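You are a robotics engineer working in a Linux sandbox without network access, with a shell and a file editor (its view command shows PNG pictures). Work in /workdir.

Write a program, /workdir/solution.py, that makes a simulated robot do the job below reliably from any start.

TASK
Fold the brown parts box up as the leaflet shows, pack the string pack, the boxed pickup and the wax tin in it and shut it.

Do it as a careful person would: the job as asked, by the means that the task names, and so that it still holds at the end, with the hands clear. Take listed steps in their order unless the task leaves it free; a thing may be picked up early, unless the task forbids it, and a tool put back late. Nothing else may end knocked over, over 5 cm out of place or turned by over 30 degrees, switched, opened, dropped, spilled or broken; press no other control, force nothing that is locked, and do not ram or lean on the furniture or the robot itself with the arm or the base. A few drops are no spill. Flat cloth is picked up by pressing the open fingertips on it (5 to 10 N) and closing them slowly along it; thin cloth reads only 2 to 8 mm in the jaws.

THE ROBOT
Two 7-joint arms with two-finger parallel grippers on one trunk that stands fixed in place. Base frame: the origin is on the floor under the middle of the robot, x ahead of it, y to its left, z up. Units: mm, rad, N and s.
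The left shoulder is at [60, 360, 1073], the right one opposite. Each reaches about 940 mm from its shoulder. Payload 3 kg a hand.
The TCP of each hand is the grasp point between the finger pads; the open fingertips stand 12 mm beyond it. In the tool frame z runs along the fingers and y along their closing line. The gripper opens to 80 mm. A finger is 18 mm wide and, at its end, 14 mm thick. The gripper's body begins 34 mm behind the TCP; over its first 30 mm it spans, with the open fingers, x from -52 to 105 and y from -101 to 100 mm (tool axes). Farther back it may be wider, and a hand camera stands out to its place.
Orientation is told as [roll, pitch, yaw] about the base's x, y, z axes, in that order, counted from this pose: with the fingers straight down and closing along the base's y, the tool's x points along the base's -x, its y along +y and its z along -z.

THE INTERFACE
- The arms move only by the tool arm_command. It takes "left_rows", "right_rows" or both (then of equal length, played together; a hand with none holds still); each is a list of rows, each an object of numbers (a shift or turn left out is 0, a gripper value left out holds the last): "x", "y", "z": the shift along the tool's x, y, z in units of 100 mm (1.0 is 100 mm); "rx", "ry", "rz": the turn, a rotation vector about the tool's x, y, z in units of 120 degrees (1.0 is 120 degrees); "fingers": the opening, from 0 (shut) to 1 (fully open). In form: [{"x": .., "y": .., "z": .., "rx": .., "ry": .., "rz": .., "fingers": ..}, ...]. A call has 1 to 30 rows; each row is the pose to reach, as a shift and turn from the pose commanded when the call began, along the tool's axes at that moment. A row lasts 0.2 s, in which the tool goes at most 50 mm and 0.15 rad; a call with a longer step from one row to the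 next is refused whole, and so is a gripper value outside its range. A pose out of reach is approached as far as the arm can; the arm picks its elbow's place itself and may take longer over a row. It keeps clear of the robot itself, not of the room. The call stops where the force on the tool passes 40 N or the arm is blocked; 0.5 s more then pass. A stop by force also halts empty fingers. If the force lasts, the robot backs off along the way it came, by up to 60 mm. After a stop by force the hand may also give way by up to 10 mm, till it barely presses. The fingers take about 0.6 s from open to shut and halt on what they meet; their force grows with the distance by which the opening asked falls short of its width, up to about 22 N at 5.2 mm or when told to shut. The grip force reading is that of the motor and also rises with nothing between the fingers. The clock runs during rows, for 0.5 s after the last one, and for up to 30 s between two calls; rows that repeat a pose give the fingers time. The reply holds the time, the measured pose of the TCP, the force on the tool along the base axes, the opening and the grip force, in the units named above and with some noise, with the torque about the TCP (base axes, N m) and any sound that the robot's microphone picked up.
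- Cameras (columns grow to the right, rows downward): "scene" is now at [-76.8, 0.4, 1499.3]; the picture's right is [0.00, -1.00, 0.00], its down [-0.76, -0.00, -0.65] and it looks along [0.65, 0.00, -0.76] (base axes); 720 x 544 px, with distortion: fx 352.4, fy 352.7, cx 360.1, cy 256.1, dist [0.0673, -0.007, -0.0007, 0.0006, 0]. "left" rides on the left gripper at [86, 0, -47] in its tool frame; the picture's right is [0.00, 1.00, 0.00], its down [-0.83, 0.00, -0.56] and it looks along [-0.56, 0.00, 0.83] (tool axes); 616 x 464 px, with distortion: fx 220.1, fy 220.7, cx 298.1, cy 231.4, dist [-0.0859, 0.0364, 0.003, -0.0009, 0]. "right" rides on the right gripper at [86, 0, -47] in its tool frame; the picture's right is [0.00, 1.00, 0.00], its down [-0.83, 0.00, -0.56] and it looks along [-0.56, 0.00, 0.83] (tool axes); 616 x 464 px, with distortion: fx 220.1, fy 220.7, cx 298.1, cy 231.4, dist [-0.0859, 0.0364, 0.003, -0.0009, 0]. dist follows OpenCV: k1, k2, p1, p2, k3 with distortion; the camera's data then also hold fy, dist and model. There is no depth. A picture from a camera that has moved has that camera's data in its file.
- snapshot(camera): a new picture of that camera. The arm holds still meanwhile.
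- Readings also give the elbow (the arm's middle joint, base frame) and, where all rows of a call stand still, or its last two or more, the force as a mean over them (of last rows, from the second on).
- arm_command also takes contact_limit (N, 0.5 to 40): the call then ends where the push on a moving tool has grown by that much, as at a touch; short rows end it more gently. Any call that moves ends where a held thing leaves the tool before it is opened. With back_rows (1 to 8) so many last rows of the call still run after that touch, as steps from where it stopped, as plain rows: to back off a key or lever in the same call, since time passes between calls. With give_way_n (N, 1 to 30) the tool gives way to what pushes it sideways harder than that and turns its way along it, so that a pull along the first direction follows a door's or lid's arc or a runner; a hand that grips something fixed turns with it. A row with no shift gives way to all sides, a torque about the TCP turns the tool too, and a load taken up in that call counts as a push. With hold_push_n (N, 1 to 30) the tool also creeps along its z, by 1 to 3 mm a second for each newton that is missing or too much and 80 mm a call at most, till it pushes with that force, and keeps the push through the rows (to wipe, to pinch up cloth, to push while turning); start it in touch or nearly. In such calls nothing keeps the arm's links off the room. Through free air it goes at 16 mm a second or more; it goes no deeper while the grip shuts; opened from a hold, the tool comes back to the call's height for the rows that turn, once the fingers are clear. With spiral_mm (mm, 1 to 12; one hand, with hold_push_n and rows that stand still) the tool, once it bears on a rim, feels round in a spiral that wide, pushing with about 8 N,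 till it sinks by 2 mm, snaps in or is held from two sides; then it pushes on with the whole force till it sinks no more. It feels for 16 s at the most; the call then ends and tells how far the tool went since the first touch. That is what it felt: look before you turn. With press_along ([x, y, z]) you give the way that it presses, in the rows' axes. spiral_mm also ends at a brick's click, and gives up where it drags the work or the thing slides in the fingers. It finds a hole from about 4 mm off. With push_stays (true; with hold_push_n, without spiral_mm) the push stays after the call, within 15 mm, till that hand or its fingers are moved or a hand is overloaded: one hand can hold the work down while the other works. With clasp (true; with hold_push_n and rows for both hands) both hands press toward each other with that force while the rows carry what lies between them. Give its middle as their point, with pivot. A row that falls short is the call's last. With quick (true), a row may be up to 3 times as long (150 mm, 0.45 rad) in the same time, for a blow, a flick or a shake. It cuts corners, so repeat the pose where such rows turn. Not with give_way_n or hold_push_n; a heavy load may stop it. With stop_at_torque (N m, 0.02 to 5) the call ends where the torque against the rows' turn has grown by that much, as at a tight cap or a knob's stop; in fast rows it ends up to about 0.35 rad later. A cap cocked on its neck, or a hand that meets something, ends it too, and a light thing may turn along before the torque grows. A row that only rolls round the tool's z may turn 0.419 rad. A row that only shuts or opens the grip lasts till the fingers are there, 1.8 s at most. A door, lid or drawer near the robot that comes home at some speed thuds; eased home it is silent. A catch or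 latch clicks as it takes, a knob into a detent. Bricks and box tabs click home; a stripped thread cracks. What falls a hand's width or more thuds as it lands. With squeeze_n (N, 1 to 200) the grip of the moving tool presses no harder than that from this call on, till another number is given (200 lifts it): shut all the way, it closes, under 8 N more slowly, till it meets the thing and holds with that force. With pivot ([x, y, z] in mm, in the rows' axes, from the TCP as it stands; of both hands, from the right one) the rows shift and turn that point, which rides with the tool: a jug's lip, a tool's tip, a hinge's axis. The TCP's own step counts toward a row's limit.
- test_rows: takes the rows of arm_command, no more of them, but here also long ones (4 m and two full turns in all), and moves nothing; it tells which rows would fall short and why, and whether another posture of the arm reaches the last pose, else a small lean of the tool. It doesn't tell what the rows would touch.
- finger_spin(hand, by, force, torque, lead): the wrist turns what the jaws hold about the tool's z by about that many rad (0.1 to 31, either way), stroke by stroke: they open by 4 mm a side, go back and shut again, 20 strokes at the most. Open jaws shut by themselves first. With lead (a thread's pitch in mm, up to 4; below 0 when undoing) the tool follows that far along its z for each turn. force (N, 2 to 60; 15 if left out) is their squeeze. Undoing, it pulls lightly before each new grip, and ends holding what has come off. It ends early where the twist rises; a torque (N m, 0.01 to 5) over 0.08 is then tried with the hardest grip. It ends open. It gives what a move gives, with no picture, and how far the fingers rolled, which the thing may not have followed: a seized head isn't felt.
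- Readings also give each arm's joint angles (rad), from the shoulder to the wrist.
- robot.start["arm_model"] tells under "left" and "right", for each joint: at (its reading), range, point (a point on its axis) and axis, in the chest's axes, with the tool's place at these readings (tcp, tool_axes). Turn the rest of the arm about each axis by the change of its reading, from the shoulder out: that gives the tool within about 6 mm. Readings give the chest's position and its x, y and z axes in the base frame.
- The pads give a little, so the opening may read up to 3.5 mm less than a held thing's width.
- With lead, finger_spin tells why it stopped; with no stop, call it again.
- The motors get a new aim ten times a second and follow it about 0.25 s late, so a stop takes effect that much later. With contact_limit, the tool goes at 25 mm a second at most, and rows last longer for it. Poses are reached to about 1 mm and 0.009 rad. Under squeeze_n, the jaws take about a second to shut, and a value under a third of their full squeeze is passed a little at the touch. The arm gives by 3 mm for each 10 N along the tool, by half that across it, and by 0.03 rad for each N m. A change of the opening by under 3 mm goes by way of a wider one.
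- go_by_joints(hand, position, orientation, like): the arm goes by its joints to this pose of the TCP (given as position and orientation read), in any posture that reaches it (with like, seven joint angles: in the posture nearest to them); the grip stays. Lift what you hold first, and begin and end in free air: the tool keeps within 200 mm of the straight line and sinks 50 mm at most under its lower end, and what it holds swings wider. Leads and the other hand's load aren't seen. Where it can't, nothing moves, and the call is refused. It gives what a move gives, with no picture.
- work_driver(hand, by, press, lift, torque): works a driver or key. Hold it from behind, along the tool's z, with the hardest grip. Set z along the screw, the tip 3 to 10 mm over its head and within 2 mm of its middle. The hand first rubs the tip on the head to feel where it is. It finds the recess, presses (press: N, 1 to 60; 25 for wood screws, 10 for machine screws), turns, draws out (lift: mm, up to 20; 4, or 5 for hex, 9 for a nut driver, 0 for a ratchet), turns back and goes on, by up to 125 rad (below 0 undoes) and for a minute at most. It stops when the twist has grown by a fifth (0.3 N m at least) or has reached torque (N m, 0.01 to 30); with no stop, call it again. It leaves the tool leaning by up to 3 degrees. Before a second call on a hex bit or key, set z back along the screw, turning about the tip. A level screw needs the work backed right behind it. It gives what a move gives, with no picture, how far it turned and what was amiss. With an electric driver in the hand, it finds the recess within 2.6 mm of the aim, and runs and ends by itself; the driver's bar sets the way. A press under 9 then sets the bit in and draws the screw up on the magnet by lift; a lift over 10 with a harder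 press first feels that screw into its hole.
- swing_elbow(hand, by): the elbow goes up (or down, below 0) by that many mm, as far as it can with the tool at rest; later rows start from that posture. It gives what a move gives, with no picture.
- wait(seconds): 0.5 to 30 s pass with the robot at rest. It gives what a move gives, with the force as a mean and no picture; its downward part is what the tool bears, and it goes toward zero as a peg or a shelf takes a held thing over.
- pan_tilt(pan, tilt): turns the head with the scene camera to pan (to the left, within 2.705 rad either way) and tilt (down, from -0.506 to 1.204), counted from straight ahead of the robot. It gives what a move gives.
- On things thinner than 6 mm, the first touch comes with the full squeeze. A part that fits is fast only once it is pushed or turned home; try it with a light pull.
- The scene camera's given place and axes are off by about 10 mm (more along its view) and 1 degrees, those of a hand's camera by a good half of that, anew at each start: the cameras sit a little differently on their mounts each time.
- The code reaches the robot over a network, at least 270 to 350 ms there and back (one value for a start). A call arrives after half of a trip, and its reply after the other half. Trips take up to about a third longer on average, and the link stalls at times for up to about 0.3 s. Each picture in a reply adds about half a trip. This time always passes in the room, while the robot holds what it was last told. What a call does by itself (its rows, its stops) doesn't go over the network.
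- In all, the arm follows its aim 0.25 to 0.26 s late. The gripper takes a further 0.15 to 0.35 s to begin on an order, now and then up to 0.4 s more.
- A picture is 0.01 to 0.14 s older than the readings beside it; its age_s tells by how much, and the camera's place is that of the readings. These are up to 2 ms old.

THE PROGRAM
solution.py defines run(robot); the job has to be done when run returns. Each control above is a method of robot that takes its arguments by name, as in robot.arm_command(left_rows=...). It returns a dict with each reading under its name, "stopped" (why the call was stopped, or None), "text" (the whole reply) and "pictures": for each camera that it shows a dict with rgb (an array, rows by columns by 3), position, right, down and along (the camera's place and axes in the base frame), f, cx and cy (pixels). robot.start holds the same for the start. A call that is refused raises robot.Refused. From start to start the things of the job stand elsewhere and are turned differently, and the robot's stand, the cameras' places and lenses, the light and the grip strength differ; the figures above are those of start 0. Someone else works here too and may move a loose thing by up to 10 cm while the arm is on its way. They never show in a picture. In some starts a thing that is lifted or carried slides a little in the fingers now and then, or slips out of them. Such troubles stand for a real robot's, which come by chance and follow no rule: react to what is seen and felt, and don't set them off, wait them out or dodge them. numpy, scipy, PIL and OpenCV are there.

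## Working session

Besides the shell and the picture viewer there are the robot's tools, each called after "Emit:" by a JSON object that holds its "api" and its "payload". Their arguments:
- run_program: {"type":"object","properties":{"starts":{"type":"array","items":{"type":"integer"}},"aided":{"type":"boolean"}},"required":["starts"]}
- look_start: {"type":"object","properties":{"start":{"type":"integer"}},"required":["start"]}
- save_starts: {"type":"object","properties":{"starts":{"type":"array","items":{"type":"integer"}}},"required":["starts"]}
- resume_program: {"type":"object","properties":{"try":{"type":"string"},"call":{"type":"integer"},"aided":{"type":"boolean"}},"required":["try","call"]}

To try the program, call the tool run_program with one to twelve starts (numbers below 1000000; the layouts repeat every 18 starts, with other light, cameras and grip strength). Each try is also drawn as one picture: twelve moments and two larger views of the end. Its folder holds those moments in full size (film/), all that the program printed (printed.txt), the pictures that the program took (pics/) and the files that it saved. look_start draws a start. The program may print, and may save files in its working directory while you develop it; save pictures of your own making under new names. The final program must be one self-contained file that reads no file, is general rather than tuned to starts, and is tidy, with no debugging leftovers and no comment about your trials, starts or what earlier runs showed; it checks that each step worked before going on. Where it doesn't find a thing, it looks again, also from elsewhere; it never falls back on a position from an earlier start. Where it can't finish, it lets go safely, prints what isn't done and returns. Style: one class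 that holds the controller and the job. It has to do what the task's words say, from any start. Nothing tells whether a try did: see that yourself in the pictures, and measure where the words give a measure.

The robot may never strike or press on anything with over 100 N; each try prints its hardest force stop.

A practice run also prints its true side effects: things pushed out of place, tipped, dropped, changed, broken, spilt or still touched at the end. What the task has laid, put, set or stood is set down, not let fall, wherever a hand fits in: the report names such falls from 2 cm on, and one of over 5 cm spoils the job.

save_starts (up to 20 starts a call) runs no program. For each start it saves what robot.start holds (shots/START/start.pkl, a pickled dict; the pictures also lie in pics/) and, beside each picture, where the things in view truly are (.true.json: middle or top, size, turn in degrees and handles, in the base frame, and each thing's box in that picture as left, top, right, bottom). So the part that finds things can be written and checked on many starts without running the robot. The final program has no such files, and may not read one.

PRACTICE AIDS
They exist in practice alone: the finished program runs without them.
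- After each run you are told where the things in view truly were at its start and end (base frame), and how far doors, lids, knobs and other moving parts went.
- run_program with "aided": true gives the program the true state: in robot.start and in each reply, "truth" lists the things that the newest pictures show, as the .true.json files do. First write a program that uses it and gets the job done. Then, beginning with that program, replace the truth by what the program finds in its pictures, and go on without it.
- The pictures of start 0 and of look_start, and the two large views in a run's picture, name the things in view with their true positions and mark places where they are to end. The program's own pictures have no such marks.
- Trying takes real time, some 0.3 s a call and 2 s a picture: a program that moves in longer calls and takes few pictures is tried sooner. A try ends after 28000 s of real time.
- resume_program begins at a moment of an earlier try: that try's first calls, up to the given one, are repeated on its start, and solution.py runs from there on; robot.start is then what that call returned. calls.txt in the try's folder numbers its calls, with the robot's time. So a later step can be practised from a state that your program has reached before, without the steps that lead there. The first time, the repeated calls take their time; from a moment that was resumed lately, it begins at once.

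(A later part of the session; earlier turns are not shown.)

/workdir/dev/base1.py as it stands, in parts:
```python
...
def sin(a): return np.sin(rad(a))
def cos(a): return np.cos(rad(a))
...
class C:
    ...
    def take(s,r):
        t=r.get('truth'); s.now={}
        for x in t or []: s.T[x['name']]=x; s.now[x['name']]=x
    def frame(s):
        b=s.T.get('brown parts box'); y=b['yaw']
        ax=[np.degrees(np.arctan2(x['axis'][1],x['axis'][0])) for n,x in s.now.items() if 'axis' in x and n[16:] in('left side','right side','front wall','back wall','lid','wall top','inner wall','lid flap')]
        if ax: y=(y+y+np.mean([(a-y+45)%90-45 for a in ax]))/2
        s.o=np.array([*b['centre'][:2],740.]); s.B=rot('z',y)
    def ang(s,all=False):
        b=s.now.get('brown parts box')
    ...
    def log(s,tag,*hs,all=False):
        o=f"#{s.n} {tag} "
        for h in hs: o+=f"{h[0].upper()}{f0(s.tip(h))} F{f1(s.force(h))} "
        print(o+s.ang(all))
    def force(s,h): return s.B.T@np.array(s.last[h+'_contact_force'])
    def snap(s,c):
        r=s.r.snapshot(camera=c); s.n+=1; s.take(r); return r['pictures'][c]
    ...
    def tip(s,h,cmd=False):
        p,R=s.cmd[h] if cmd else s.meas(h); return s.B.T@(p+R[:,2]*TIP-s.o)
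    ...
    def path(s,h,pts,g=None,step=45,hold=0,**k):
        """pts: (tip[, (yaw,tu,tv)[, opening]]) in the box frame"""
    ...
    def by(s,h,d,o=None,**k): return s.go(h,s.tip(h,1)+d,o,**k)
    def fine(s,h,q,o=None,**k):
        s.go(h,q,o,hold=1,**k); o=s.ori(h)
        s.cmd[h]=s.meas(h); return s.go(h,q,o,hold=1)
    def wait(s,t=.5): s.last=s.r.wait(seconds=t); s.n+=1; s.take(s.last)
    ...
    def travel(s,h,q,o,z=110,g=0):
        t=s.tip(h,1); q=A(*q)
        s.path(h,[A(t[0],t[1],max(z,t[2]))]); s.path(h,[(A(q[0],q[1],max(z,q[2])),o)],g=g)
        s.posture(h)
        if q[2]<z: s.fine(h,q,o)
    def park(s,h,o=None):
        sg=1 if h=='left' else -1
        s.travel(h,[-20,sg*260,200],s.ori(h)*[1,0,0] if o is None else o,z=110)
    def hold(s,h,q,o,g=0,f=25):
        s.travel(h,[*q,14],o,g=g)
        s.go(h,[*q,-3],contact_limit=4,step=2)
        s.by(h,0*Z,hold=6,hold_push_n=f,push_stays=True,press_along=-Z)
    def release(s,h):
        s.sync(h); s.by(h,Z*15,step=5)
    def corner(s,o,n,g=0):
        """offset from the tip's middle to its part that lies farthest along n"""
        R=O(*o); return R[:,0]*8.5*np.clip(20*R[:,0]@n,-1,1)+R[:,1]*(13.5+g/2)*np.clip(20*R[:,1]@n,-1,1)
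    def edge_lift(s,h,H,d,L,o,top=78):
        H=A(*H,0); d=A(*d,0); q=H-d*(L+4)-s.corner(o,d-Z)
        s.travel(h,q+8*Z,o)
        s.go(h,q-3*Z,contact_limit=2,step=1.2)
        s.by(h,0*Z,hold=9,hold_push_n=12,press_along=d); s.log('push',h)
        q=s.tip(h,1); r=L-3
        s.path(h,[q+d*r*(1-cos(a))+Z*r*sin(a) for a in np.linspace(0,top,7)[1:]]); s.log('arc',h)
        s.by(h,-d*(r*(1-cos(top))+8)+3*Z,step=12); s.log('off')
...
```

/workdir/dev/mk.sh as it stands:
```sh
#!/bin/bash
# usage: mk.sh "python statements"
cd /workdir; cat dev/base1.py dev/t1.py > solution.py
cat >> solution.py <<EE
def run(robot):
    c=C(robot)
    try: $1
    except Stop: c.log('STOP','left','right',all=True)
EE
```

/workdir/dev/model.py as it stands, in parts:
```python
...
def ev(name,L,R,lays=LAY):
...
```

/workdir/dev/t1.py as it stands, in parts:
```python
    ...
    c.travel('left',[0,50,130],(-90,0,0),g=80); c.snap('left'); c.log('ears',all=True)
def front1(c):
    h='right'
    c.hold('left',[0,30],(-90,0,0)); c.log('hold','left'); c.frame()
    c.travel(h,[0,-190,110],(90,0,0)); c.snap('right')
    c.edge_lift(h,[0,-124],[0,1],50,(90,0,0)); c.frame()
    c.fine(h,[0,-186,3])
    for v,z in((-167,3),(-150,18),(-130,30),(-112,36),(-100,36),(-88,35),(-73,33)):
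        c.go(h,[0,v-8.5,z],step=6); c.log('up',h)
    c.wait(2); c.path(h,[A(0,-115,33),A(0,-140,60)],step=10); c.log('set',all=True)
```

View /workdir/pics/a.png

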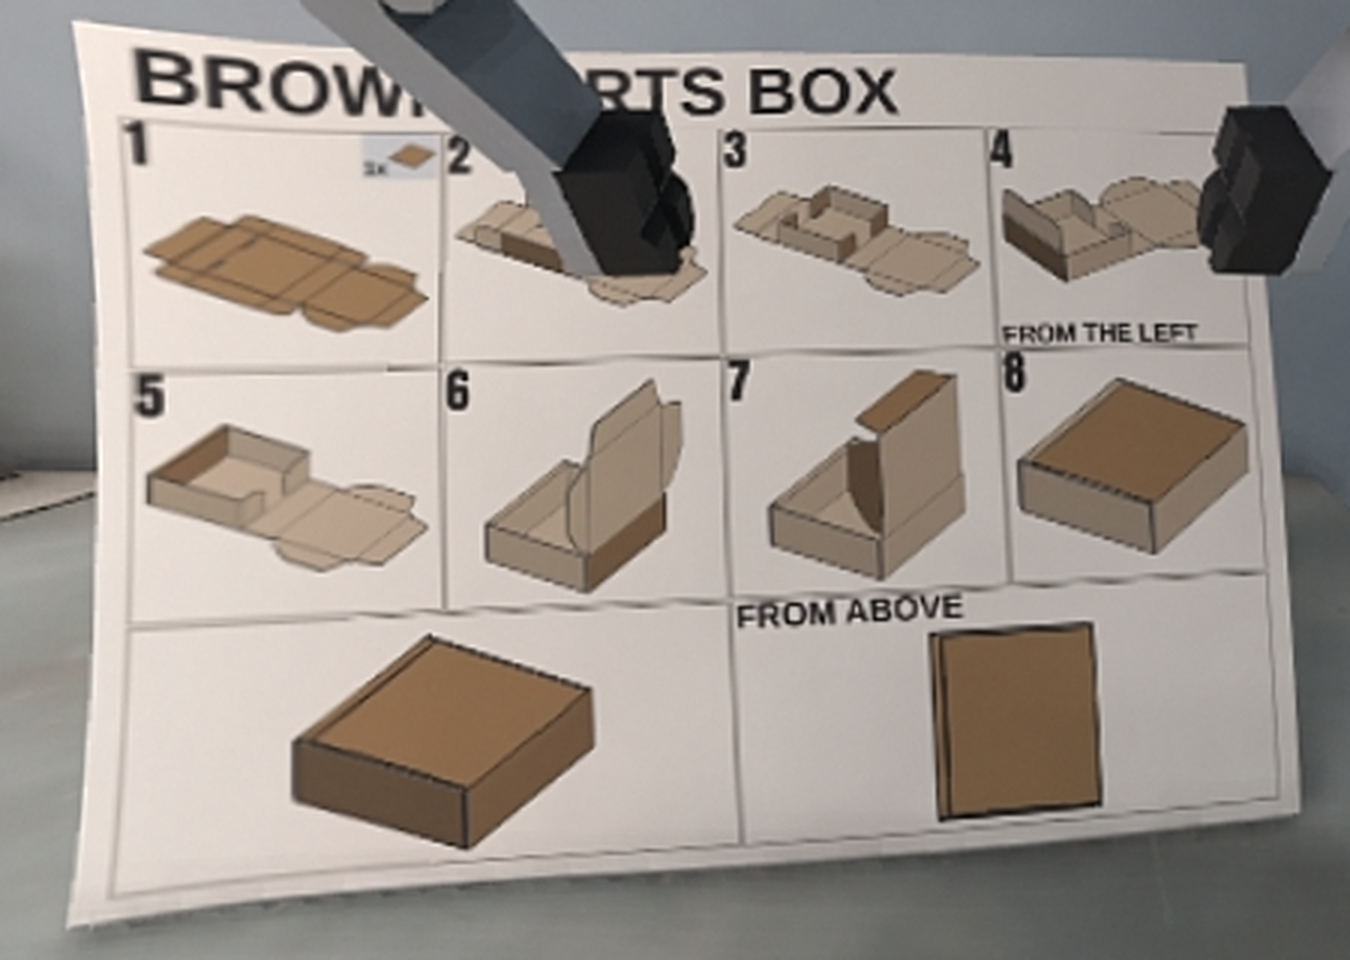

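```bash
cd /workdir && python3 - <<'E'
s=open('dev/t1.py').read()
s=s[:s.index('def front1')]+'''def chain(F,I,r):
    """point on the inner wall's outer face"""
    return A(0,-71.7-55.7*cos(F)-r*cos(F+I)-1.5*sin(F+I),1.5+55.7*sin(F)+r*sin(F+I)-1.5*cos(F+I))
def front0(c):
    h='right'
    c.hold('left',[0,45],(-90,0,0)); c.log('hold','left'); c.frame()
    c.travel(h,[0,-190,110],(90,0,0)); c.snap('right')
    c.edge_lift(h,[0,-124],[0,1],50,(90,0,0)); c.frame()
def front1(c,r=38):
    h='right'; V=A(0,8.5,0)
    c.fine(h,[0,-186,3])
    c.path(h,[chain(0,a,46.6)*A(1,1,0)+Z*max(3,46.6*sin(a)-(46.6-r)-3)-V for a in (30,45,60,75)]+[chain(8,82,r)-V],step=6); c.log('up',h)
    for F in (30,50,70,88):
        c.path(h,[chain(a,85,r)-V for a in (F-10,F)],step=8); c.log('F',h)
    c.path(h,[chain(88,a,r-17)+V for a in (100,115,130)],step=8); c.log('I',h)
    c.path(h,[chain(85,85,r)-V,chain(60,80,r)-V,chain(40,70,r)-V,chain(40,70,r)-V+A(0,-10,40)],step=12); c.log('set',all=True)
def front2(c,r=33):
    h='right'; o=(0,0,0)
    c.park(h,(0,0,0)); c.release('left'); c.hold('left',[0,140],(-90,0,5),g=80,f=20); c.frame()
    g=r+3; V=A(0,g/2+14,0)
    c.travel(h,chain(35,70,r+10)-V,o,g=g); c.log('start',h,all=True)
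    for F in (50,70,88):
        c.path(h,[chain(a,88,r+12)-V for a in (F-10,F)],step=8); c.log('F',h)
    for a in (20,40,55,70,80,90):
        q=chain(90,90+a,r)+A(0,6.9*sin(a),-5*sin(a)); g=q[1]+73.5
        c.path(h,[(q-A(0,g/2,0),o,g)],hold=3); c.log(f'roll {a} g={c.last["right_grip_width"]:.1f} f={c.last["right_gripper_force"]:.1f}',h)
    c.by(h,0*Z,g=0,hold=5); c.log(f'pinch g={c.last["right_grip_width"]:.1f} f={c.last["right_gripper_force"]:.1f}',h); c.snap('right')
    c.by(h,0*Z,g=40,hold=5); c.log('open',h,all=True); c.snap('right')
'''
open('dev/t1.py','w').write(s)
E
dev/mk.sh "front1(c); front2(c)"
```

```text
(no output)
```

Emit:
{"api": "resume_program", "payload": {"try": "014_start3", "call": 135, "aided": true}}

```text
start 3: the program ran to its end; ended at 320 s after 7 calls; force stops 0; side effects: order is still touched; picture: runs/015_start3/film.png
truly, at the start (base frame, mm): brown parts box middle [488.0, -1.0, 741.0], turned -3.0 degrees; string pack middle [741.0, 136.0, 748.0], turned 98.0 degrees; brown parts box inside top [488.0, 1.0, 743.0], turned -3.0 degrees; boxed pickup middle [748.0, 3.0, 750.0], turned 65.0 degrees; wax tin middle [707.0, -123.0, 749.0], turned -172.0 degrees; brown parts box right lid wing middle [592.0, 185.0, 741.0], turned to 0.0 degrees (shut 90.0, open 0.0); brown parts box lid flap middle [500.0, 273.0, 741.0], turned to 0.0 degrees (shut 90.0, open 0.0); brown parts box lid middle [496.0, 186.0, 741.0], turned to -0.0 degrees (shut 90.0, open 0.0); brown parts box right back ear middle [598.0, 90.0, 741.0], turned to 0.0 degrees (shut 90.0, open 0.0); brown parts box inner wall middle [481.0, -152.0, 741.0], turned to 0.0 degrees (shut 90.0, open 0.0); brown parts box wall top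 middle [482.0, -125.0, 741.0], turned to -0.0 degrees (shut 90.0, open 0.0); brown parts box back wall middle [492.0, 95.0, 741.0], turned to -0.0 degrees (shut 90.0, open 0.0); brown parts box front wall middle [483.0, -97.0, 741.0], turned to -0.0 degrees (shut 90.0, open 0.0); brown parts box right front ear middle [589.0, -103.0, 741.0], turned to -0.0 degrees (shut 90.0, open 0.0); brown parts box left lid wing middle [401.0, 194.0, 741.0], turned to 0.0 degrees (shut 90.0, open 0.0); pin block middle [768.0, 465.0, 749.0], turned -90.0 degrees
truly, at the end (base frame, mm): brown parts box middle [491.0, -2.0, 741.0], turned 0.0 degrees; string pack middle [741.0, 136.0, 748.0], turned 98.0 degrees; brown parts box inside top [491.0, 0.0, 743.0], turned 0.0 degrees; boxed pickup middle [748.0, 3.0, 750.0], turned 65.0 degrees; wax tin middle [707.0, -123.0, 749.0], turned -172.0 degrees; brown parts box back wall middle [491.0, 95.0, 741.0], turned to 0.1 degrees (shut 90.0, open 0.0); brown parts box right back ear middle [552.0, 73.0, 771.0], turned to 77.1 degrees (shut 90.0, open 0.0); brown parts box left back ear middle [429.0, 73.0, 772.0], turned to 76.0 degrees (shut 90.0, open 0.0); brown parts box right front ear middle [550.0, -76.0, 772.0], turned to 77.2 degrees (shut 90.0, open 0.0); brown parts box left front ear middle [430.0, -77.0, 773.0], turned to 75.4 degrees (shut 90.0, open 0.0); brown parts box front wall middle [491.0, -98.0, 742.0], turned to 0.1 degrees (shut 90.0, open 0.0); brown parts box right side middle [578.0, -2.0, 766.0], turned to 77.3 degrees (shut 90.0, open 0.0); brown parts box left side middle [403.0, -1.0, 765.0], turned to 74.4 degrees (shut 90.0, open 0.0); brown parts box wall top middle [491.0, -126.0, 742.0], turned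 to 0.7 degrees (shut 90.0, open 0.0); brown parts box inner wall middle [491.0, -148.0, 756.0], turned to 35.8 degrees (shut 90.0, open 0.0); brown parts box lid middle [491.0, 186.0, 742.0], turned to -0.1 degrees (shut 90.0, open 0.0)
truly, parts that move: brown parts box right lid wing turns from 90 (shut) to 0 (open) degrees: 0 at the start, 0 to 0.1 on the way, 0.1 at the end; brown parts box lid flap turns from 90 (shut) to 0 (open) degrees: 0 at the start, 0 to 0 on the way, 0 at the end; brown parts box lid turns from 90 (shut) to 0 (open) degrees: -0 at the start, -0.1 to -0 on the way, -0.1 at the end; brown parts box right back ear turns from 90 (shut) to 0 (open) degrees: 0 at the start, 0 to 77.1 on the way, 77.1 at the end; brown parts box inner wall turns from 90 (shut) to 0 (open) degrees: 0 at the start, 0 to 72.4 on the way, 35.8 at the end; brown parts box wall top turns from 90 (shut) to 0 (open) degrees: -0 at the start, -0.1 to 11.4 on the way, 0.7 at the end; brown parts box back wall turns from 90 (shut) to 0 (open) degrees: -0 at the start, -0 to 0.2 on the way, 0.1 at the end; brown parts box front wall turns from 90 (shut) to 0 (open) degrees: -0 at the start, -0.1 to 10.9 on the way, 0.1 at the end
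#3 up R[-0 -138 48] F[-0.9 -0.3 0.5] box[0 0 1]y0t0 Ls=74 Rs=77 LFe=75 RFe=77 LBe=76 RBe=77 F=11 T=11 I=66 
#4 F R[0 -116 66] F[0.2 -0.3 -0.1] box[0 0 1]y0t0 F=0 T=1 I=36 
#5 F R[1 -91 73] F[-0.9 -0.8 0.1] box[0 0 1]y0t0 
#6 F R[0 -68 71] F[-1.0 0.3 -0.2] box[0 -1 1]y0t0 
   !#7 right hand out of reach, approached as far as the arm can: row 1 (row 1: the arm would meet the other arm; short by 6.0 mm and 0.0 rad)
   !#7 short right [0 -24 8] [0 -68 71] [0.2 0.4 0.4 2.3 -0.3 0.5 -0.7]
#7 STOP L[2 31 3] F[-1.7 5.4 25.2] R[0 -68 71] F[0.1 -0.1 0.5] box[0 -1 1]y0t0 Ls=74 Rs=77 LFe=75 RFe=77 LBe=76 RBe=77 F=0 T=1 I=36 B=0 Lid=-0
```

```bash
cd /workdir && python3 - <<'E'
s=open('dev/t1.py').read()
s=s[:s.index('def front1')]+'''def front1(c,r=10):
    h='right'; o=(90,0,-10); V=c.corner(o,A(0,1,-1))
    c.fine(h,[0,-186,4],o)
    c.path(h,[A(0,-167,4)-V,A(0,-140,6)-V,chain(8,72,r-2)-V],step=6); c.log('up',h)
    for F in (20,30,50,70,85):
        c.path(h,[chain(a,62,r)-V for a in (F-5,F)],step=8); c.log('F',h)
    c.path(h,[chain(60,50,r)-V,chain(35,50,r)-V,chain(35,50,r)-V+A(0,-10,40)],step=12); c.log('set',all=True)
def front2(c,r=30):
    h='right'; o=(0,0,-35)
    c.park(h,(0,0,0)); c.release('left'); c.hold('left',[0,150],(-90,0,8),g=80,f=20); c.frame()
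    g=40; V=c.corner(o,A(0,1,0),g)
    c.travel(h,chain(30,40,35)-V,o,g=g); c.log('start',h,all=True)
    for F,I,rr in ((50,40,35),(70,48,37),(88,57,42)):
        c.path(h,[chain(F,I,rr)-V],step=8); c.log('F',h)
    for a,ro in ((-15,35),(0,30),(20,20),(40,10),(55,5),(70,0),(80,0),(90,0)):
        o=(0,0,-ro); w=max(0,sin(a))
        q=chain(90,90+a,r)+A(0,6.9*w,-5*w); g=(q-A(0,-74,54))@A(0,cos(ro),sin(ro))
        c.path(h,[(q-A(0,cos(ro),sin(ro))*g/2,o,g)],hold=3); c.log(f'roll {a} g={c.last["right_grip_width"]:.1f}/{g:.1f} f={c.last["right_gripper_force"]:.1f}',h)
    c.by(h,0*Z,g=0,hold=5); c.log(f'pinch g={c.last["right_grip_width"]:.1f} f={c.last["right_gripper_force"]:.1f}',h); c.snap('right')
    c.by(h,0*Z,g=40,hold=5); c.log('open',h,all=True); c.snap('right')
'''
open('dev/t1.py','w').write(s)
E
dev/mk.sh "front1(c); front2(c)"
```

```text
(no output)
```

Emit:
{"api": "resume_program", "payload": {"try": "014_start3", "call": 135, "aided": true}}

```text
start 3: the program ran to its end; ended at 361 s after 29 calls; force stops 1, the hardest at 40 N; side effects: order front is still touched; order inner is still touched; order lid is still touched; picture: runs/016_start3/film.png
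truly, at the start (base frame, mm): brown parts box middle [488.0, -1.0, 741.0], turned -3.0 degrees; string pack middle [741.0, 136.0, 748.0], turned 98.0 degrees; brown parts box inside top [488.0, 1.0, 743.0], turned -3.0 degrees; boxed pickup middle [748.0, 3.0, 750.0], turned 65.0 degrees; wax tin middle [707.0, -123.0, 749.0], turned -172.0 degrees; brown parts box right lid wing middle [592.0, 185.0, 741.0], turned to 0.0 degrees (shut 90.0, open 0.0); brown parts box lid flap middle [500.0, 273.0, 741.0], turned to 0.0 degrees (shut 90.0, open 0.0); brown parts box lid middle [496.0, 186.0, 741.0], turned to -0.0 degrees (shut 90.0, open 0.0); brown parts box right back ear middle [598.0, 90.0, 741.0], turned to 0.0 degrees (shut 90.0, open 0.0); brown parts box inner wall middle [481.0, -152.0, 741.0], turned to 0.0 degrees (shut 90.0, open 0.0); brown parts box wall top middle [482.0, -125.0, 741.0], turned to -0.0 degrees (shut 90.0, open 0.0); brown parts box back wall middle [492.0, 95.0, 741.0], turned to -0.0 degrees (shut 90.0, open 0.0); brown parts box front wall middle [483.0, -97.0, 741.0], turned to -0.0 degrees (shut 90.0, open 0.0); brown parts box right front ear middle [589.0, -103.0, 741.0], turned to -0.0 degrees (shut 90.0, open 0.0); brown parts box left lid wing middle [401.0, 194.0, 741.0], turned to 0.0 degrees (shut 90.0, open 0.0); pin block middle [768.0, 465.0, 749.0], turned -90.0 degrees
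truly, at the end (base frame, mm): brown parts box middle [490.0, -1.0, 741.0], turned 0.0 degrees; string pack middle [741.0, 136.0, 748.0], turned 98.0 degrees; brown parts box inside top [490.0, 1.0, 743.0], turned 0.0 degrees; boxed pickup middle [748.0, 3.0, 750.0], turned 65.0 degrees; wax tin middle [707.0, -123.0, 749.0], turned -172.0 degrees; brown parts box wall top middle [490.0, -68.0, 794.0], turned to 16.7 degrees (shut 90.0, open 0.0); brown parts box inner wall middle [490.0, -42.0, 799.0], turned to 64.2 degrees (shut 90.0, open 0.0); brown parts box lid middle [490.0, 187.0, 741.0], turned to 0.0 degrees (shut 90.0, open 0.0); brown parts box front wall middle [490.0, -71.0, 766.0], turned to 94.0 degrees (shut 90.0, open 0.0); brown parts box back wall middle [490.0, 96.0, 741.0], turned to 0.0 degrees (shut 90.0, open 0.0); brown parts box right front ear middle [550.0, -60.0, 772.0], turned to 108.3 degrees (shut 90.0, open 0.0); brown parts box left front ear middle [430.0, -60.0, 772.0], turned to 108.2 degrees (shut 90.0, open 0.0); brown parts box right back ear middle [551.0, 74.0, 771.0], turned to 77.0 degrees (shut 90.0, open 0.0); brown parts box left back ear middle [429.0, 74.0, 771.0], turned to 75.9 degrees (shut 90.0, open 0.0); brown parts box right lid wing middle [586.0, 190.0, 742.0], turned to 0.2 degrees (shut 90.0, open 0.0); brown parts box left lid wing middle [395.0, 190.0, 742.0], turned to 0.2 degrees (shut 90.0, open 0.0)
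truly, parts that move: brown parts box right lid wing turns from 90 (shut) to 0 (open) degrees: 0 at the start, 0 to 0.2 on the way, 0.2 at the end; brown parts box lid flap turns from 90 (shut) to 0 (open) degrees: 0 at the start, 0 to 0.1 on the way, 0.1 at the end; brown parts box lid turns from 90 (shut) to 0 (open) degrees: -0 at the start, -0.1 to 0.1 on the way, 0 at the end; brown parts box right back ear turns from 90 (shut) to 0 (open) degrees: 0 at the start, 0 to 77.1 on the way, 77 at the end; brown parts box inner wall turns from 90 (shut) to 0 (open) degrees: 0 at the start, 0 to 68.8 on the way, 64.2 at the end; brown parts box wall top turns from 90 (shut) to 0 (open) degrees: -0 at the start, -0 to 19.2 on the way, 16.7 at the end; brown parts box back wall turns from 90 (shut) to 0 (open) degrees: -0 at the start, -0.1 to 1.5 on the way, 0 at the end; brown parts box front wall turns from 90 (shut) to 0 (open) degrees: -0 at the start, -0 to 95.5 on the way, 94 at the end
#3 up R[-0 -139 15] F[-0.5 -0.7 0.4] box[0 0 1]y0t0 Ls=74 Rs=77 LFe=75 RFe=77 LBe=76 RBe=77 F=10 T=10 I=61 
#4 F R[1 -138 29] F[0.5 -4.6 -0.9] box[0 0 1]y0t0 F=14 I=58 
#5 F R[1 -131 39] F[-1.4 -3.8 1.1] box[0 0 1]y0t0 F=25 
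#6 F R[1 -116 53] F[2.6 -4.8 2.3] box[0 0 1]y0t0 F=44 
#7 F R[0 -95 63] F[1.3 -2.8 2.7] box[0 0 1]y0t0 Ls=73 Rs=76 LFe=80 RFe=82 F=65 I=56 
#8 F R[0 -80 64] F[0.3 -1.8 4.8] box[0 0 1]y0t0 LFe=86 RFe=86 F=78 
#9 set box[0 -1 1]y0t0 Ls=72 Rs=76 LFe=76 RFe=77 LBe=76 RBe=77 F=37 T=3 I=34 B=0 Lid=-0 
#22 start R[-0 -160 43] F[-0.1 0.4 0.6] box[0 0 2]y0t0 LFe=76 RFe=77 LBe=76 RBe=77 F=37 T=3 I=34 B=-0 Lid=0 Lw=0 Rw=0 
#23 F R[-1 -137 59] F[1.9 -0.9 0.6] box[0 0 2]y0t0 F=50 I=36 
#24 F R[-0 -102 68] F[0.1 -0.9 0.5] box[0 0 3]y0t1 LFe=82 RFe=83 F=70 T=5 I=44 
#25 F R[-0 -68 62] F[-0.2 -1.9 0.4] box[0 0 3]y0t2 LFe=96 RFe=93 F=91 I=47 B=2 
#26 roll -15 g=33.0/32.4 f=0.2 R[-0 -58 56] F[0.6 -2.7 1.5] box[0 0 1]y0t0 LFe=106 RFe=109 F=95 T=11 I=55 
#27 roll 0 g=31.1/30.3 f=3.2 R[-0 -56 52] F[-0.3 -0.8 8.8] box[0 0 1]y0t0 LFe=115 RFe=114 I=69 B=-0 
#28 roll 20 g=30.1/28.8 f=3.4 R[0 -54 53] F[-6.1 -7.6 27.9] box[0 0 1]y0t0 LFe=118 RFe=118 T=19 I=62 
   !#29 stopped in row 3 (right hand): the force on the tool passed its limit at 40 N (the readings are from after the stop); the commanded pose is now the measured one
#29 STOP L[2 151 4] F[1.6 1.4 6.8] R[2 -54 55] F[0.4 -1.7 5.4] box[1 0 1]y0t0 LFe=111 RFe=111 LBe=76 RBe=77 F=94 T=16 I=63 B=-0 Lid=0 Lw=0 Rw=0
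```

```bash
cd /workdir && python3 - <<'E'
s=open('dev/t1.py').read()
s=s[:s.index('def front2')]+'''def front2a(c):
    h='right'; o=(0,0,-35)
    c.park(h,(0,0,0)); c.release('left'); c.hold('left',[0,150],(-90,0,8),g=80,f=20); c.frame()
    g=40; V=c.corner(o,A(0,1,0),g)
    c.travel(h,chain(30,40,35)-V,o,g=g); c.log('start',h,all=True)
def front2(c,r=30):
    h='right'; o=(0,0,-35); g=40; V=c.corner(o,A(0,1,0),g)
    for F,I,rr in ((50,40,35),(70,48,37),(86,57,42)):
        c.path(h,[chain(F,I,rr)-V],step=8); c.log('F',h)
    for a,ro,vo in ((-15,35,-78),(0,30,-78),(20,20,-78),(40,10,-78),(55,5,-77),(70,0,-76),(80,0,-75),(90,0,-74)):
        o=(0,0,-ro); w=max(0,sin(a))
        q=chain(87,93+a,r)+A(0,6.9*w,-5*w); g=(q[1]-vo)/cos(ro)
        c.path(h,[(q-A(0,cos(ro),sin(ro))*g/2,o,g)],hold=3); c.log(f'roll {a} g={c.last["right_grip_width"]:.1f}/{g:.1f} f={c.last["right_gripper_force"]:.1f}',h)
    c.by(h,0*Z,g=0,hold=5); c.log(f'pinch g={c.last["right_grip_width"]:.1f} f={c.last["right_gripper_force"]:.1f}',h); c.snap('right')
    c.by(h,0*Z,g=40,hold=5); c.log('open',h,all=True); c.snap('right')
'''
open('dev/t1.py','w').write(s)
E
dev/mk.sh "c.snap('right'); front2(c)"; grep -n "" runs/016_start3/calls.txt | sed -n 155,160p
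```

```text
155:155 345.3 s arm_command
156:156 346.8 s arm_command
157:157 348.0 s arm_command
158:158 349.7 s arm_command
159:159 351.6 s arm_command
160:160 353.4 s arm_command
```

Emit:
{"api": "resume_program", "payload": {"try": "016_start3", "call": 157, "aided": true}}

```text
start 3: the program ran to its end; ended at 361 s after 8 calls; force stops 1, the hardest at 52 N; side effects: order inner is still touched; order lid is still touched; picture: runs/017_start3/film.png
truly, at the start (base frame, mm): brown parts box middle [488.0, -1.0, 741.0], turned -3.0 degrees; string pack middle [741.0, 136.0, 748.0], turned 98.0 degrees; brown parts box inside top [488.0, 1.0, 743.0], turned -3.0 degrees; boxed pickup middle [748.0, 3.0, 750.0], turned 65.0 degrees; wax tin middle [707.0, -123.0, 749.0], turned -172.0 degrees; brown parts box right lid wing middle [592.0, 185.0, 741.0], turned to 0.0 degrees (shut 90.0, open 0.0); brown parts box lid flap middle [500.0, 273.0, 741.0], turned to 0.0 degrees (shut 90.0, open 0.0); brown parts box lid middle [496.0, 186.0, 741.0], turned to -0.0 degrees (shut 90.0, open 0.0); brown parts box right back ear middle [598.0, 90.0, 741.0], turned to 0.0 degrees (shut 90.0, open 0.0); brown parts box inner wall middle [481.0, -152.0, 741.0], turned to 0.0 degrees (shut 90.0, open 0.0); brown parts box wall top middle [482.0, -125.0, 741.0], turned to -0.0 degrees (shut 90.0, open 0.0); brown parts box back wall middle [492.0, 95.0, 741.0], turned to -0.0 degrees (shut 90.0, open 0.0); brown parts box front wall middle [483.0, -97.0, 741.0], turned to -0.0 degrees (shut 90.0, open 0.0); brown parts box right front ear middle [589.0, -103.0, 741.0], turned to -0.0 degrees (shut 90.0, open 0.0); brown parts box left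 lid wing middle [401.0, 194.0, 741.0], turned to 0.0 degrees (shut 90.0, open 0.0); pin block middle [768.0, 465.0, 749.0], turned -90.0 degrees
truly, at the end (base frame, mm): brown parts box middle [491.0, 1.0, 741.0], turned 0.0 degrees; string pack middle [741.0, 136.0, 748.0], turned 98.0 degrees; brown parts box inside top [491.0, 2.0, 743.0], turned 0.0 degrees; boxed pickup middle [748.0, 3.0, 750.0], turned 65.0 degrees; wax tin middle [707.0, -123.0, 749.0], turned -172.0 degrees; brown parts box wall top middle [491.0, -70.0, 794.0], turned to 12.3 degrees (shut 90.0, open 0.0); brown parts box inner wall middle [491.0, -45.0, 799.0], turned to 73.5 degrees (shut 90.0, open 0.0); brown parts box lid middle [491.0, 188.0, 741.0], turned to 0.0 degrees (shut 90.0, open 0.0); brown parts box front wall middle [491.0, -71.0, 766.0], turned to 90.4 degrees (shut 90.0, open 0.0); brown parts box back wall middle [491.0, 97.0, 741.0], turned to -0.0 degrees (shut 90.0, open 0.0); brown parts box left front ear middle [433.0, -66.0, 772.0], turned to 93.3 degrees (shut 90.0, open 0.0); brown parts box right front ear middle [549.0, -66.0, 772.0], turned to 93.4 degrees (shut 90.0, open 0.0); brown parts box left back ear middle [431.0, 76.0, 771.0], turned to 75.9 degrees (shut 90.0, open 0.0); brown parts box right back ear middle [551.0, 75.0, 771.0], turned to 77.0 degrees (shut 90.0, open 0.0); brown parts box left lid wing middle [396.0, 191.0, 742.0], turned to 0.2 degrees (shut 90.0, open 0.0); brown parts box right lid wing middle [587.0, 191.0, 742.0], turned to 0.2 degrees (shut 90.0, open 0.0)
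truly, parts that move: brown parts box right lid wing turns from 90 (shut) to 0 (open) degrees: 0 at the start, 0 to 0.2 on the way, 0.2 at the end; brown parts box lid flap turns from 90 (shut) to 0 (open) degrees: 0 at the start, 0 to 0.1 on the way, 0.1 at the end; brown parts box lid turns from 90 (shut) to 0 (open) degrees: -0 at the start, -0.1 to 0.1 on the way, 0 at the end; brown parts box right back ear turns from 90 (shut) to 0 (open) degrees: 0 at the start, 0 to 77.1 on the way, 77 at the end; brown parts box inner wall turns from 90 (shut) to 0 (open) degrees: 0 at the start, 0 to 73.5 on the way, 73.5 at the end; brown parts box wall top turns from 90 (shut) to 0 (open) degrees: -0 at the start, -0 to 14.9 on the way, 12.3 at the end; brown parts box back wall turns from 90 (shut) to 0 (open) degrees: -0 at the start, -0.1 to 1.3 on the way, -0 at the end; brown parts box front wall turns from 90 (shut) to 0 (open) degrees: -0 at the start, -0 to 93.4 on the way, 90.4 at the end
#2 F R[0 -137 58] F[0.1 0.0 0.3] box[0 0 2]y0t0 LFe=76 RFe=77 LBe=76 RBe=77 F=50 T=3 I=36 
#3 F R[0 -102 67] F[-1.9 -1.2 1.1] box[0 0 3]y0t1 LFe=82 RFe=83 F=70 T=6 I=44 
#4 F R[0 -72 63] F[1.1 -1.4 -0.1] box[0 0 3]y0t1 LFe=92 RFe=90 F=89 I=47 
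#5 roll -15 g=38.7/39.0 f=0.4 R[-0 -64 54] F[-0.4 -1.7 2.2] box[0 0 1]y0t0 Rs=75 LFe=102 RFe=101 F=93 T=10 I=57 
#6 roll 0 g=39.4/38.5 f=1.3 R[-0 -64 52] F[-2.7 -4.4 13.8] box[0 0 1]y0t0 LFe=104 T=12 I=63 
#7 roll 20 g=36.9/36.7 f=2.0 R[0 -62 53] F[-6.6 -7.9 31.6] box[0 0 1]y0t0 Rs=77 LFe=106 RFe=103 T=15 I=67 
   !#8 stopped in row 2 (right hand): the force on the tool passed its limit at 52 N (the readings are from after the stop); the commanded pose is now the measured one
#8 STOP L[2 152 4] F[0.7 2.9 3.3] R[2 -59 55] F[1.8 0.5 6.7] box[2 2 1]y0t0 Ls=78 LFe=95 RFe=95 LBe=76 RBe=77 F=91 T=12 I=72 B=-0 Lid=-0 Lw=0 Rw=0
```

```bash
cd /workdir && cat >> dev/t1.py <<'E'
def test_over(c):
    c.hold('left',[50,40],(0,20,18)); h='right'; o=(0,0,-18); H=A(-81.5,-40,0); d=A(1,0,0); c.snap('right')
    P=lambda a,r:H+d*(-r*cos(a)-1.5*sin(a))+Z*(1.5+r*sin(a)-1.5*cos(a))-c.corner(o,d-Z)
    c.travel(h,P(90,30)-d*25,o); c.snap('right'); c.log('start',all=True)
    for top in (155,165,172,176):
        c.path(h,[P(a,r) for a,r in zip(np.linspace(90,top,7),np.linspace(30,44,7))],step=8,hold=3); c.log('fold',h)
        c.path(h,[P(a,r) for a,r in zip(np.linspace(top,90,7),np.linspace(44,30,7))]+[P(90,30)-d*25],step=8,hold=3); c.log('set',h)
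    c.wait(30); c.log('later',all=True);c.wait(30); c.log('later',all=True)
E
dev/mk.sh "test_over(c)"
```

```text
(no output)
```

Emit:
{"api": "resume_program", "payload": {"try": "010_start3", "call": 54, "aided": true}}

```text
start 3: the program ran to its end; ended at 184 s after 21 calls; force stops 1, the hardest at 43 N; side effects: order is still touched; order left side is still touched; order right back ear is still touched; picture: runs/018_start3/film.png
truly, at the start (base frame, mm): brown parts box middle [488.0, -1.0, 741.0], turned -3.0 degrees; string pack middle [741.0, 136.0, 748.0], turned 98.0 degrees; brown parts box inside top [488.0, 1.0, 743.0], turned -3.0 degrees; boxed pickup middle [748.0, 3.0, 750.0], turned 65.0 degrees; wax tin middle [707.0, -123.0, 749.0], turned -172.0 degrees; brown parts box right lid wing middle [592.0, 185.0, 741.0], turned to 0.0 degrees (shut 90.0, open 0.0); brown parts box lid flap middle [500.0, 273.0, 741.0], turned to 0.0 degrees (shut 90.0, open 0.0); brown parts box lid middle [496.0, 186.0, 741.0], turned to -0.0 degrees (shut 90.0, open 0.0); brown parts box right back ear middle [598.0, 90.0, 741.0], turned to 0.0 degrees (shut 90.0, open 0.0); brown parts box inner wall middle [481.0, -152.0, 741.0], turned to 0.0 degrees (shut 90.0, open 0.0); brown parts box wall top middle [482.0, -125.0, 741.0], turned to -0.0 degrees (shut 90.0, open 0.0); brown parts box back wall middle [492.0, 95.0, 741.0], turned to -0.0 degrees (shut 90.0, open 0.0); brown parts box front wall middle [483.0, -97.0, 741.0], turned to -0.0 degrees (shut 90.0, open 0.0); brown parts box right front ear middle [589.0, -103.0, 741.0], turned to -0.0 degrees (shut 90.0, open 0.0); brown parts box left lid wing middle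 [401.0, 194.0, 741.0], turned to 0.0 degrees (shut 90.0, open 0.0); pin block middle [768.0, 465.0, 749.0], turned -90.0 degrees
truly, at the end (base frame, mm): brown parts box middle [500.0, -5.0, 741.0], turned 5.0 degrees; brown parts box inside top [500.0, -3.0, 743.0], turned 5.0 degrees; boxed pickup middle [748.0, 3.0, 750.0], turned 65.0 degrees; brown parts box left side middle [439.0, -10.0, 756.0], turned to 142.8 degrees (shut 90.0, open 0.0); brown parts box right side middle [587.0, 3.0, 766.0], turned to 77.4 degrees (shut 90.0, open 0.0); brown parts box right back ear middle [580.0, 98.0, 765.0], turned to -2.1 degrees (shut 90.0, open 0.0); brown parts box left front ear middle [441.0, -106.0, 764.0], turned to -19.9 degrees (shut 90.0, open 0.0); brown parts box back wall middle [492.0, 91.0, 741.0], turned to 0.1 degrees (shut 90.0, open 0.0); brown parts box front wall middle [509.0, -101.0, 742.0], turned to 0.5 degrees (shut 90.0, open 0.0); brown parts box left back ear middle [425.0, 83.0, 764.0], turned to -20.6 degrees (shut 90.0, open 0.0); brown parts box wall top middle [511.0, -129.0, 742.0], turned to -0.0 degrees (shut 90.0, open 0.0); brown parts box right front ear middle [596.0, -94.0, 765.0], turned to -1.0 degrees (shut 90.0, open 0.0); brown parts box inner wall middle [514.0, -156.0, 742.0], turned to -0.0 degrees (shut 90.0, open 0.0); brown parts box lid middle [484.0, 182.0, 742.0], turned to -0.1 degrees (shut 90.0, open 0.0); brown parts box right lid wing middle [579.0, 193.0, 742.0], turned to 0.1 degrees (shut 90.0, open 0.0); brown parts box left lid wing middle [389.0, 176.0, 742.0], turned to 0.0 degrees (shut 90.0, open 0.0)
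truly, parts that move: brown parts box right lid wing turns from 90 (shut) to 0 (open) degrees: 0 at the start, 0 to 0.1 on the way, 0.1 at the end; brown parts box lid flap turns from 90 (shut) to 0 (open) degrees: 0 at the start, 0 to 0 on the way, 0 at the end; brown parts box lid turns from 90 (shut) to 0 (open) degrees: -0 at the start, -0.2 to -0 on the way, -0.1 at the end; brown parts box right back ear turns from 90 (shut) to 0 (open) degrees: 0 at the start, -2.5 to 0 on the way, -2.1 at the end; brown parts box inner wall turns from 90 (shut) to 0 (open) degrees: 0 at the start, 0 to 0 on the way, -0 at the end; brown parts box wall top turns from 90 (shut) to 0 (open) degrees: -0 at the start, -0 to -0 on the way, -0 at the end; brown parts box back wall turns from 90 (shut) to 0 (open) degrees: -0 at the start, -0 to 0.2 on the way, 0.1 at the end; brown parts box front wall turns from 90 (shut) to 0 (open) degrees: -0 at the start, -0 to 0.5 on the way, 0.5 at the end
#14 start box[0 0 1]y0t0 Ls=78 Rs=81 LFe=-1 RFe=-1 LBe=-1 RBe=-1 F=0 T=-0 I=-0 B=0 Lid=-0 Rw=0 
#15 fold R[-54 -27 27] F[-10.7 -4.0 6.8] box[3 -2 1]y2t0 Ls=145 LFe=-23 LBe=-23 
#16 set R[-117 -29 35] F[0.0 -0.2 -0.8] box[3 -2 1]y2t0 Ls=83 LFe=-8 LBe=-8 
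#17 fold R[-54 -28 24] F[-17.8 -4.7 18.0] box[5 -2 1]y3t0 Ls=146 Rs=80 LFe=-21 LBe=-27 
#18 set R[-117 -28 36] F[-0.1 -0.2 0.1] box[5 -2 1]y3t0 Ls=85 LFe=-8 LBe=-10 
#19 fold R[-55 -27 22] F[-21.3 -2.1 26.8] box[6 -3 1]y3t0 Ls=146 LFe=-20 LBe=-27 
#20 set R[-117 -26 36] F[0.1 0.0 0.3] box[6 -3 1]y3t0 Ls=86 LFe=-8 LBe=-11 
   !#21 stopped in row 18 (right hand): the force on the tool passed its limit at 43 N (the readings are from after the stop); the commanded pose is now the measured one
#21 STOP L[54 41 8] F[0.6 -0.8 3.6] R[-53 -24 26] F[0.6 5.3 6.6] box[10 -4 1]y5t0 Ls=143 Rs=78 LFe=-20 RFe=-1 LBe=-20 RBe=-2 F=0 T=-0 I=-0 B=0 Lid=-0 Rw=0
```

```bash
cd /workdir && python3 - <<'E'
s=open('dev/base1.py').read()
s=s.replace("""        for x in t or []: s.T[x['name']]=x; s.now[x['name']]=x
""","""        for x in t or []: s.T[x['name']]=x; s.now[x['name']]=x
        for k in ('left','right'):
            for e in ('front','back'):
                x=s.now.get(f'brown parts box {k} {e} ear'); n=f'brown parts box {k} side'
                if x and n not in s.now and hasattr(s,'B'):
                    a=s.B.T@np.array(x['axis']); a*=np.sign(a[2]); s.now[n]={'now':np.degrees(np.arctan2(a[2],a[0]*(1 if k=='right' else -1)))}
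""")
open('dev/base1.py','w').write(s)
E
cat >> dev/t1.py <<'E'
def test_roll(c,r=30):
    h='right'; o=(0,0,-35); g=40; V=c.corner(o,A(0,1,0),g)
    for F,I,rr in ((50,40,35),(70,48,37),(78,60,42)):
        c.path(h,[chain(F,I,rr)-V],step=8); c.log('F',h)
    def P(a,ro,vo):
        o=(0,0,-ro); w=max(0,sin(a))
        q=chain(80,100+a,r)+A(0,6.9*w,-5*w); g=(q[1]-vo)/cos(ro)
        return (q-A(0,cos(ro),sin(ro))*g/2,o,g)
    for a,ro,vo in ((-20,35,-86),(-10,35,-86),(0,30,-86)):
        c.path(h,[P(a,ro,vo)],hold=3); c.log(f'roll {a}',h)
    for k in range(4):
        q=c.tip(h,1)-2*Z
        c.path(h,[q+A(0,-4,0),q+A(0,4,0)]*6+[q],step=4); c.log('dither',h)
E
dev/mk.sh "c.snap('right'); test_roll(c)"; cd dev; python3 - <<'E'
from model import *
for lean in (0,10,20):
  for ro in (0,10,20):
    ev(f'lean{lean} ro{ro}',((0,77,50),(-90,0,lean)),((0,-68,24),(0,0,-ro)))
ev('early',((0,77,50),(-90,0,10)),((0,-58,50),(0,0,-25)))
E
```

```text
lean0 ro0 -5 -5 -5 -5 -5 -5 -5 -5 -5 -5 -5 -5 -5 -5 -5 -5 -5 -5
lean0 ro10 10 10 10 10 10 10 0 10 10 10 10 10 10 10 10 10 10 10
lean0 ro20 23 23 23 23 23 23 17 23 23 23 23 22 23 23 23 23 23 23
lean10 ro0 11 11 11 11 11 11 11 11 11 11 11 11 11 11 11 11 11 11
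lean10 ro10 26 26 26 26 26 26 26 26 26 26 26 26 26 26 26 26 26 26
lean10 ro20 39 39 39 39 38 39 39 29 39 39 39 39 39 39 39 39 39 39
lean20 ro0 27 27 27 27 27 27 27 27 27 27 27 27 27 27 27 27 27 27
lean20 ro10 43 43 43 43 43 33 43 43 43 42 42 43 41 37 43 43 43 39
lean20 ro20 55 55 55 43 34 39 55 55 55 55 55 55 52 47 55 55 55 46
early 30 33 33 33 33 33 33 23 33 33 33 33 33 33 33 33 33 33
```

Emit:
{"api": "resume_program", "payload": {"try": "016_start3", "call": 157, "aided": true}}

```text
start 3: the program ran to its end; ended at 382 s after 11 calls; force stops 0; side effects: order inner is still touched; order lid is still touched; picture: runs/019_start3/film.png
truly, at the start (base frame, mm): brown parts box middle [488.0, -1.0, 741.0], turned -3.0 degrees; string pack middle [741.0, 136.0, 748.0], turned 98.0 degrees; brown parts box inside top [488.0, 1.0, 743.0], turned -3.0 degrees; boxed pickup middle [748.0, 3.0, 750.0], turned 65.0 degrees; wax tin middle [707.0, -123.0, 749.0], turned -172.0 degrees; brown parts box right lid wing middle [592.0, 185.0, 741.0], turned to 0.0 degrees (shut 90.0, open 0.0); brown parts box lid flap middle [500.0, 273.0, 741.0], turned to 0.0 degrees (shut 90.0, open 0.0); brown parts box lid middle [496.0, 186.0, 741.0], turned to -0.0 degrees (shut 90.0, open 0.0); brown parts box right back ear middle [598.0, 90.0, 741.0], turned to 0.0 degrees (shut 90.0, open 0.0); brown parts box inner wall middle [481.0, -152.0, 741.0], turned to 0.0 degrees (shut 90.0, open 0.0); brown parts box wall top middle [482.0, -125.0, 741.0], turned to -0.0 degrees (shut 90.0, open 0.0); brown parts box back wall middle [492.0, 95.0, 741.0], turned to -0.0 degrees (shut 90.0, open 0.0); brown parts box front wall middle [483.0,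 -97.0, 741.0], turned to -0.0 degrees (shut 90.0, open 0.0); brown parts box right front ear middle [589.0, -103.0, 741.0], turned to -0.0 degrees (shut 90.0, open 0.0); brown parts box left lid wing middle [401.0, 194.0, 741.0], turned to 0.0 degrees (shut 90.0, open 0.0); pin block middle [768.0, 465.0, 749.0], turned -90.0 degrees
truly, at the end (base frame, mm): brown parts box middle [489.0, -1.0, 741.0], turned 0.0 degrees; string pack middle [741.0, 136.0, 748.0], turned 98.0 degrees; brown parts box inside top [489.0, 0.0, 743.0], turned 0.0 degrees; boxed pickup middle [748.0, 3.0, 750.0], turned 65.0 degrees; wax tin middle [707.0, -123.0, 749.0], turned -172.0 degrees; brown parts box wall top middle [489.0, -74.0, 794.0], turned to 9.6 degrees (shut 90.0, open 0.0); brown parts box inner wall middle [489.0, -51.0, 789.0], turned to 101.1 degrees (shut 90.0, open 0.0); brown parts box front wall middle [489.0, -74.0, 766.0], turned to 88.0 degrees (shut 90.0, open 0.0); brown parts box lid middle [490.0, 186.0, 741.0], turned to 0.1 degrees (shut 90.0, open 0.0); brown parts box back wall middle [490.0, 95.0, 741.0], turned to -0.1 degrees (shut 90.0, open 0.0); brown parts box left front ear middle [433.0, -70.0, 770.0], turned to 89.2 degrees (shut 90.0, open 0.0); brown parts box right front ear middle [545.0, -70.0, 770.0], turned to 89.2 degrees (shut 90.0, open 0.0); brown parts box right back ear middle [548.0, 73.0, 770.0], turned to 77.0 degrees (shut 90.0, open 0.0); brown parts box left back ear middle [431.0, 74.0, 770.0], turned to 76.0 degrees (shut 90.0, open 0.0); brown parts box right lid wing middle [585.0, 189.0, 742.0], turned to 0.2 degrees (shut 90.0, open 0.0); brown parts box left lid wing middle [394.0, 189.0, 742.0], turned to 0.2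 degrees (shut 90.0, open 0.0)
truly, parts that move: brown parts box right lid wing turns from 90 (shut) to 0 (open) degrees: 0 at the start, 0 to 0.2 on the way, 0.2 at the end; brown parts box lid flap turns from 90 (shut) to 0 (open) degrees: 0 at the start, 0 to 0 on the way, 0 at the end; brown parts box lid turns from 90 (shut) to 0 (open) degrees: -0 at the start, -0 to 0.1 on the way, 0.1 at the end; brown parts box right back ear turns from 90 (shut) to 0 (open) degrees: 0 at the start, 0 to 77.1 on the way, 77 at the end; brown parts box inner wall turns from 90 (shut) to 0 (open) degrees: 0 at the start, 0 to 101.1 on the way, 101.1 at the end; brown parts box wall top turns from 90 (shut) to 0 (open) degrees: -0 at the start, -0 to 11.7 on the way, 9.6 at the end; brown parts box back wall turns from 90 (shut) to 0 (open) degrees: -0 at the start, -0.1 to 0.9 on the way, -0.1 at the end; brown parts box front wall turns from 90 (shut) to 0 (open) degrees: -0 at the start, -0 to 90 on the way, 88 at the end
#2 F R[0 -137 58] F[0.1 0.0 0.3] box[0 0 2]y0t0 Ls=72 Rs=76 LFe=76 RFe=77 LBe=76 RBe=77 F=50 T=3 I=36 
#3 F R[0 -102 67] F[-1.9 -1.2 1.1] box[0 0 3]y0t1 LFe=82 RFe=83 F=70 T=6 I=44 
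#4 F R[0 -82 65] F[0.6 -1.2 -0.1] box[0 0 3]y0t1 LFe=87 RFe=87 F=82 I=47 
#5 roll -20 R[-0 -72 56] F[0.3 -1.0 4.0] box[0 0 1]y0t0 LFe=93 RFe=90 F=87 T=9 I=57 
#6 roll -10 R[-0 -71 52] F[-1.3 0.6 8.0] box[0 0 1]y0t0 Ls=74 LFe=95 RFe=91 I=65 
#7 roll 0 R[-0 -68 51] F[-0.9 2.9 12.4] box[0 0 1]y0t0 LFe=99 RFe=94 F=90 T=10 I=69 
#8 dither R[0 -68 46] F[0.1 1.6 4.9] box[0 0 1]y0t0 Ls=79 Rs=79 LFe=89 RFe=89 F=88 I=87 
#9 dither R[-0 -68 44] F[-0.2 0.1 3.1] box[0 0 1]y0t0 I=92 
#10 dither R[-0 -67 43] F[0.0 1.4 3.3] box[0 0 1]y0t0 Ls=81 Rs=81 F=87 I=95 
#11 dither R[-0 -67 41] F[0.3 2.2 3.0] box[0 0 1]y0t0 I=101
```

```bash
cd /workdir && cat >> dev/t1.py <<'E'
def test_roll2(c,r=30):
    h='right'
    for a,ro,vo in ((20,20,-80),(40,10,-78),(55,5,-77),(70,0,-76),(80,0,-75),(90,0,-74)):
        o=(0,0,-ro); w=max(0,sin(a))
        q=chain(87,93+a,r)+A(0,6.9*w,-5*w); g=(q[1]-vo)/cos(ro)
        c.path(h,[(q-A(0,cos(ro),sin(ro))*g/2,o,g)],hold=3); c.log(f'roll {a} g={c.last["right_grip_width"]:.1f}/{g:.1f} f={c.last["right_gripper_force"]:.1f}',h)
    c.by(h,0*Z,g=0,hold=5); c.log(f'pinch g={c.last["right_grip_width"]:.1f} f={c.last["right_gripper_force"]:.1f}',h); c.snap('right')
    c.by(h,0*Z,g=14,hold=5); c.log('loose',h)
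    for z in (14,11,9,7,5):
        q=c.tip(h,1); q[2]=z
        c.path(h,[q],step=3,hold=2); c.log('palm',h)
        if c.force(h)[2]>22: break
    c.by(h,15*Z,g=40,hold=5); c.log('open',h,all=True); c.snap('right')
E
dev/mk.sh "c.snap('right'); test_roll2(c)"
```

```text
(no output)
```

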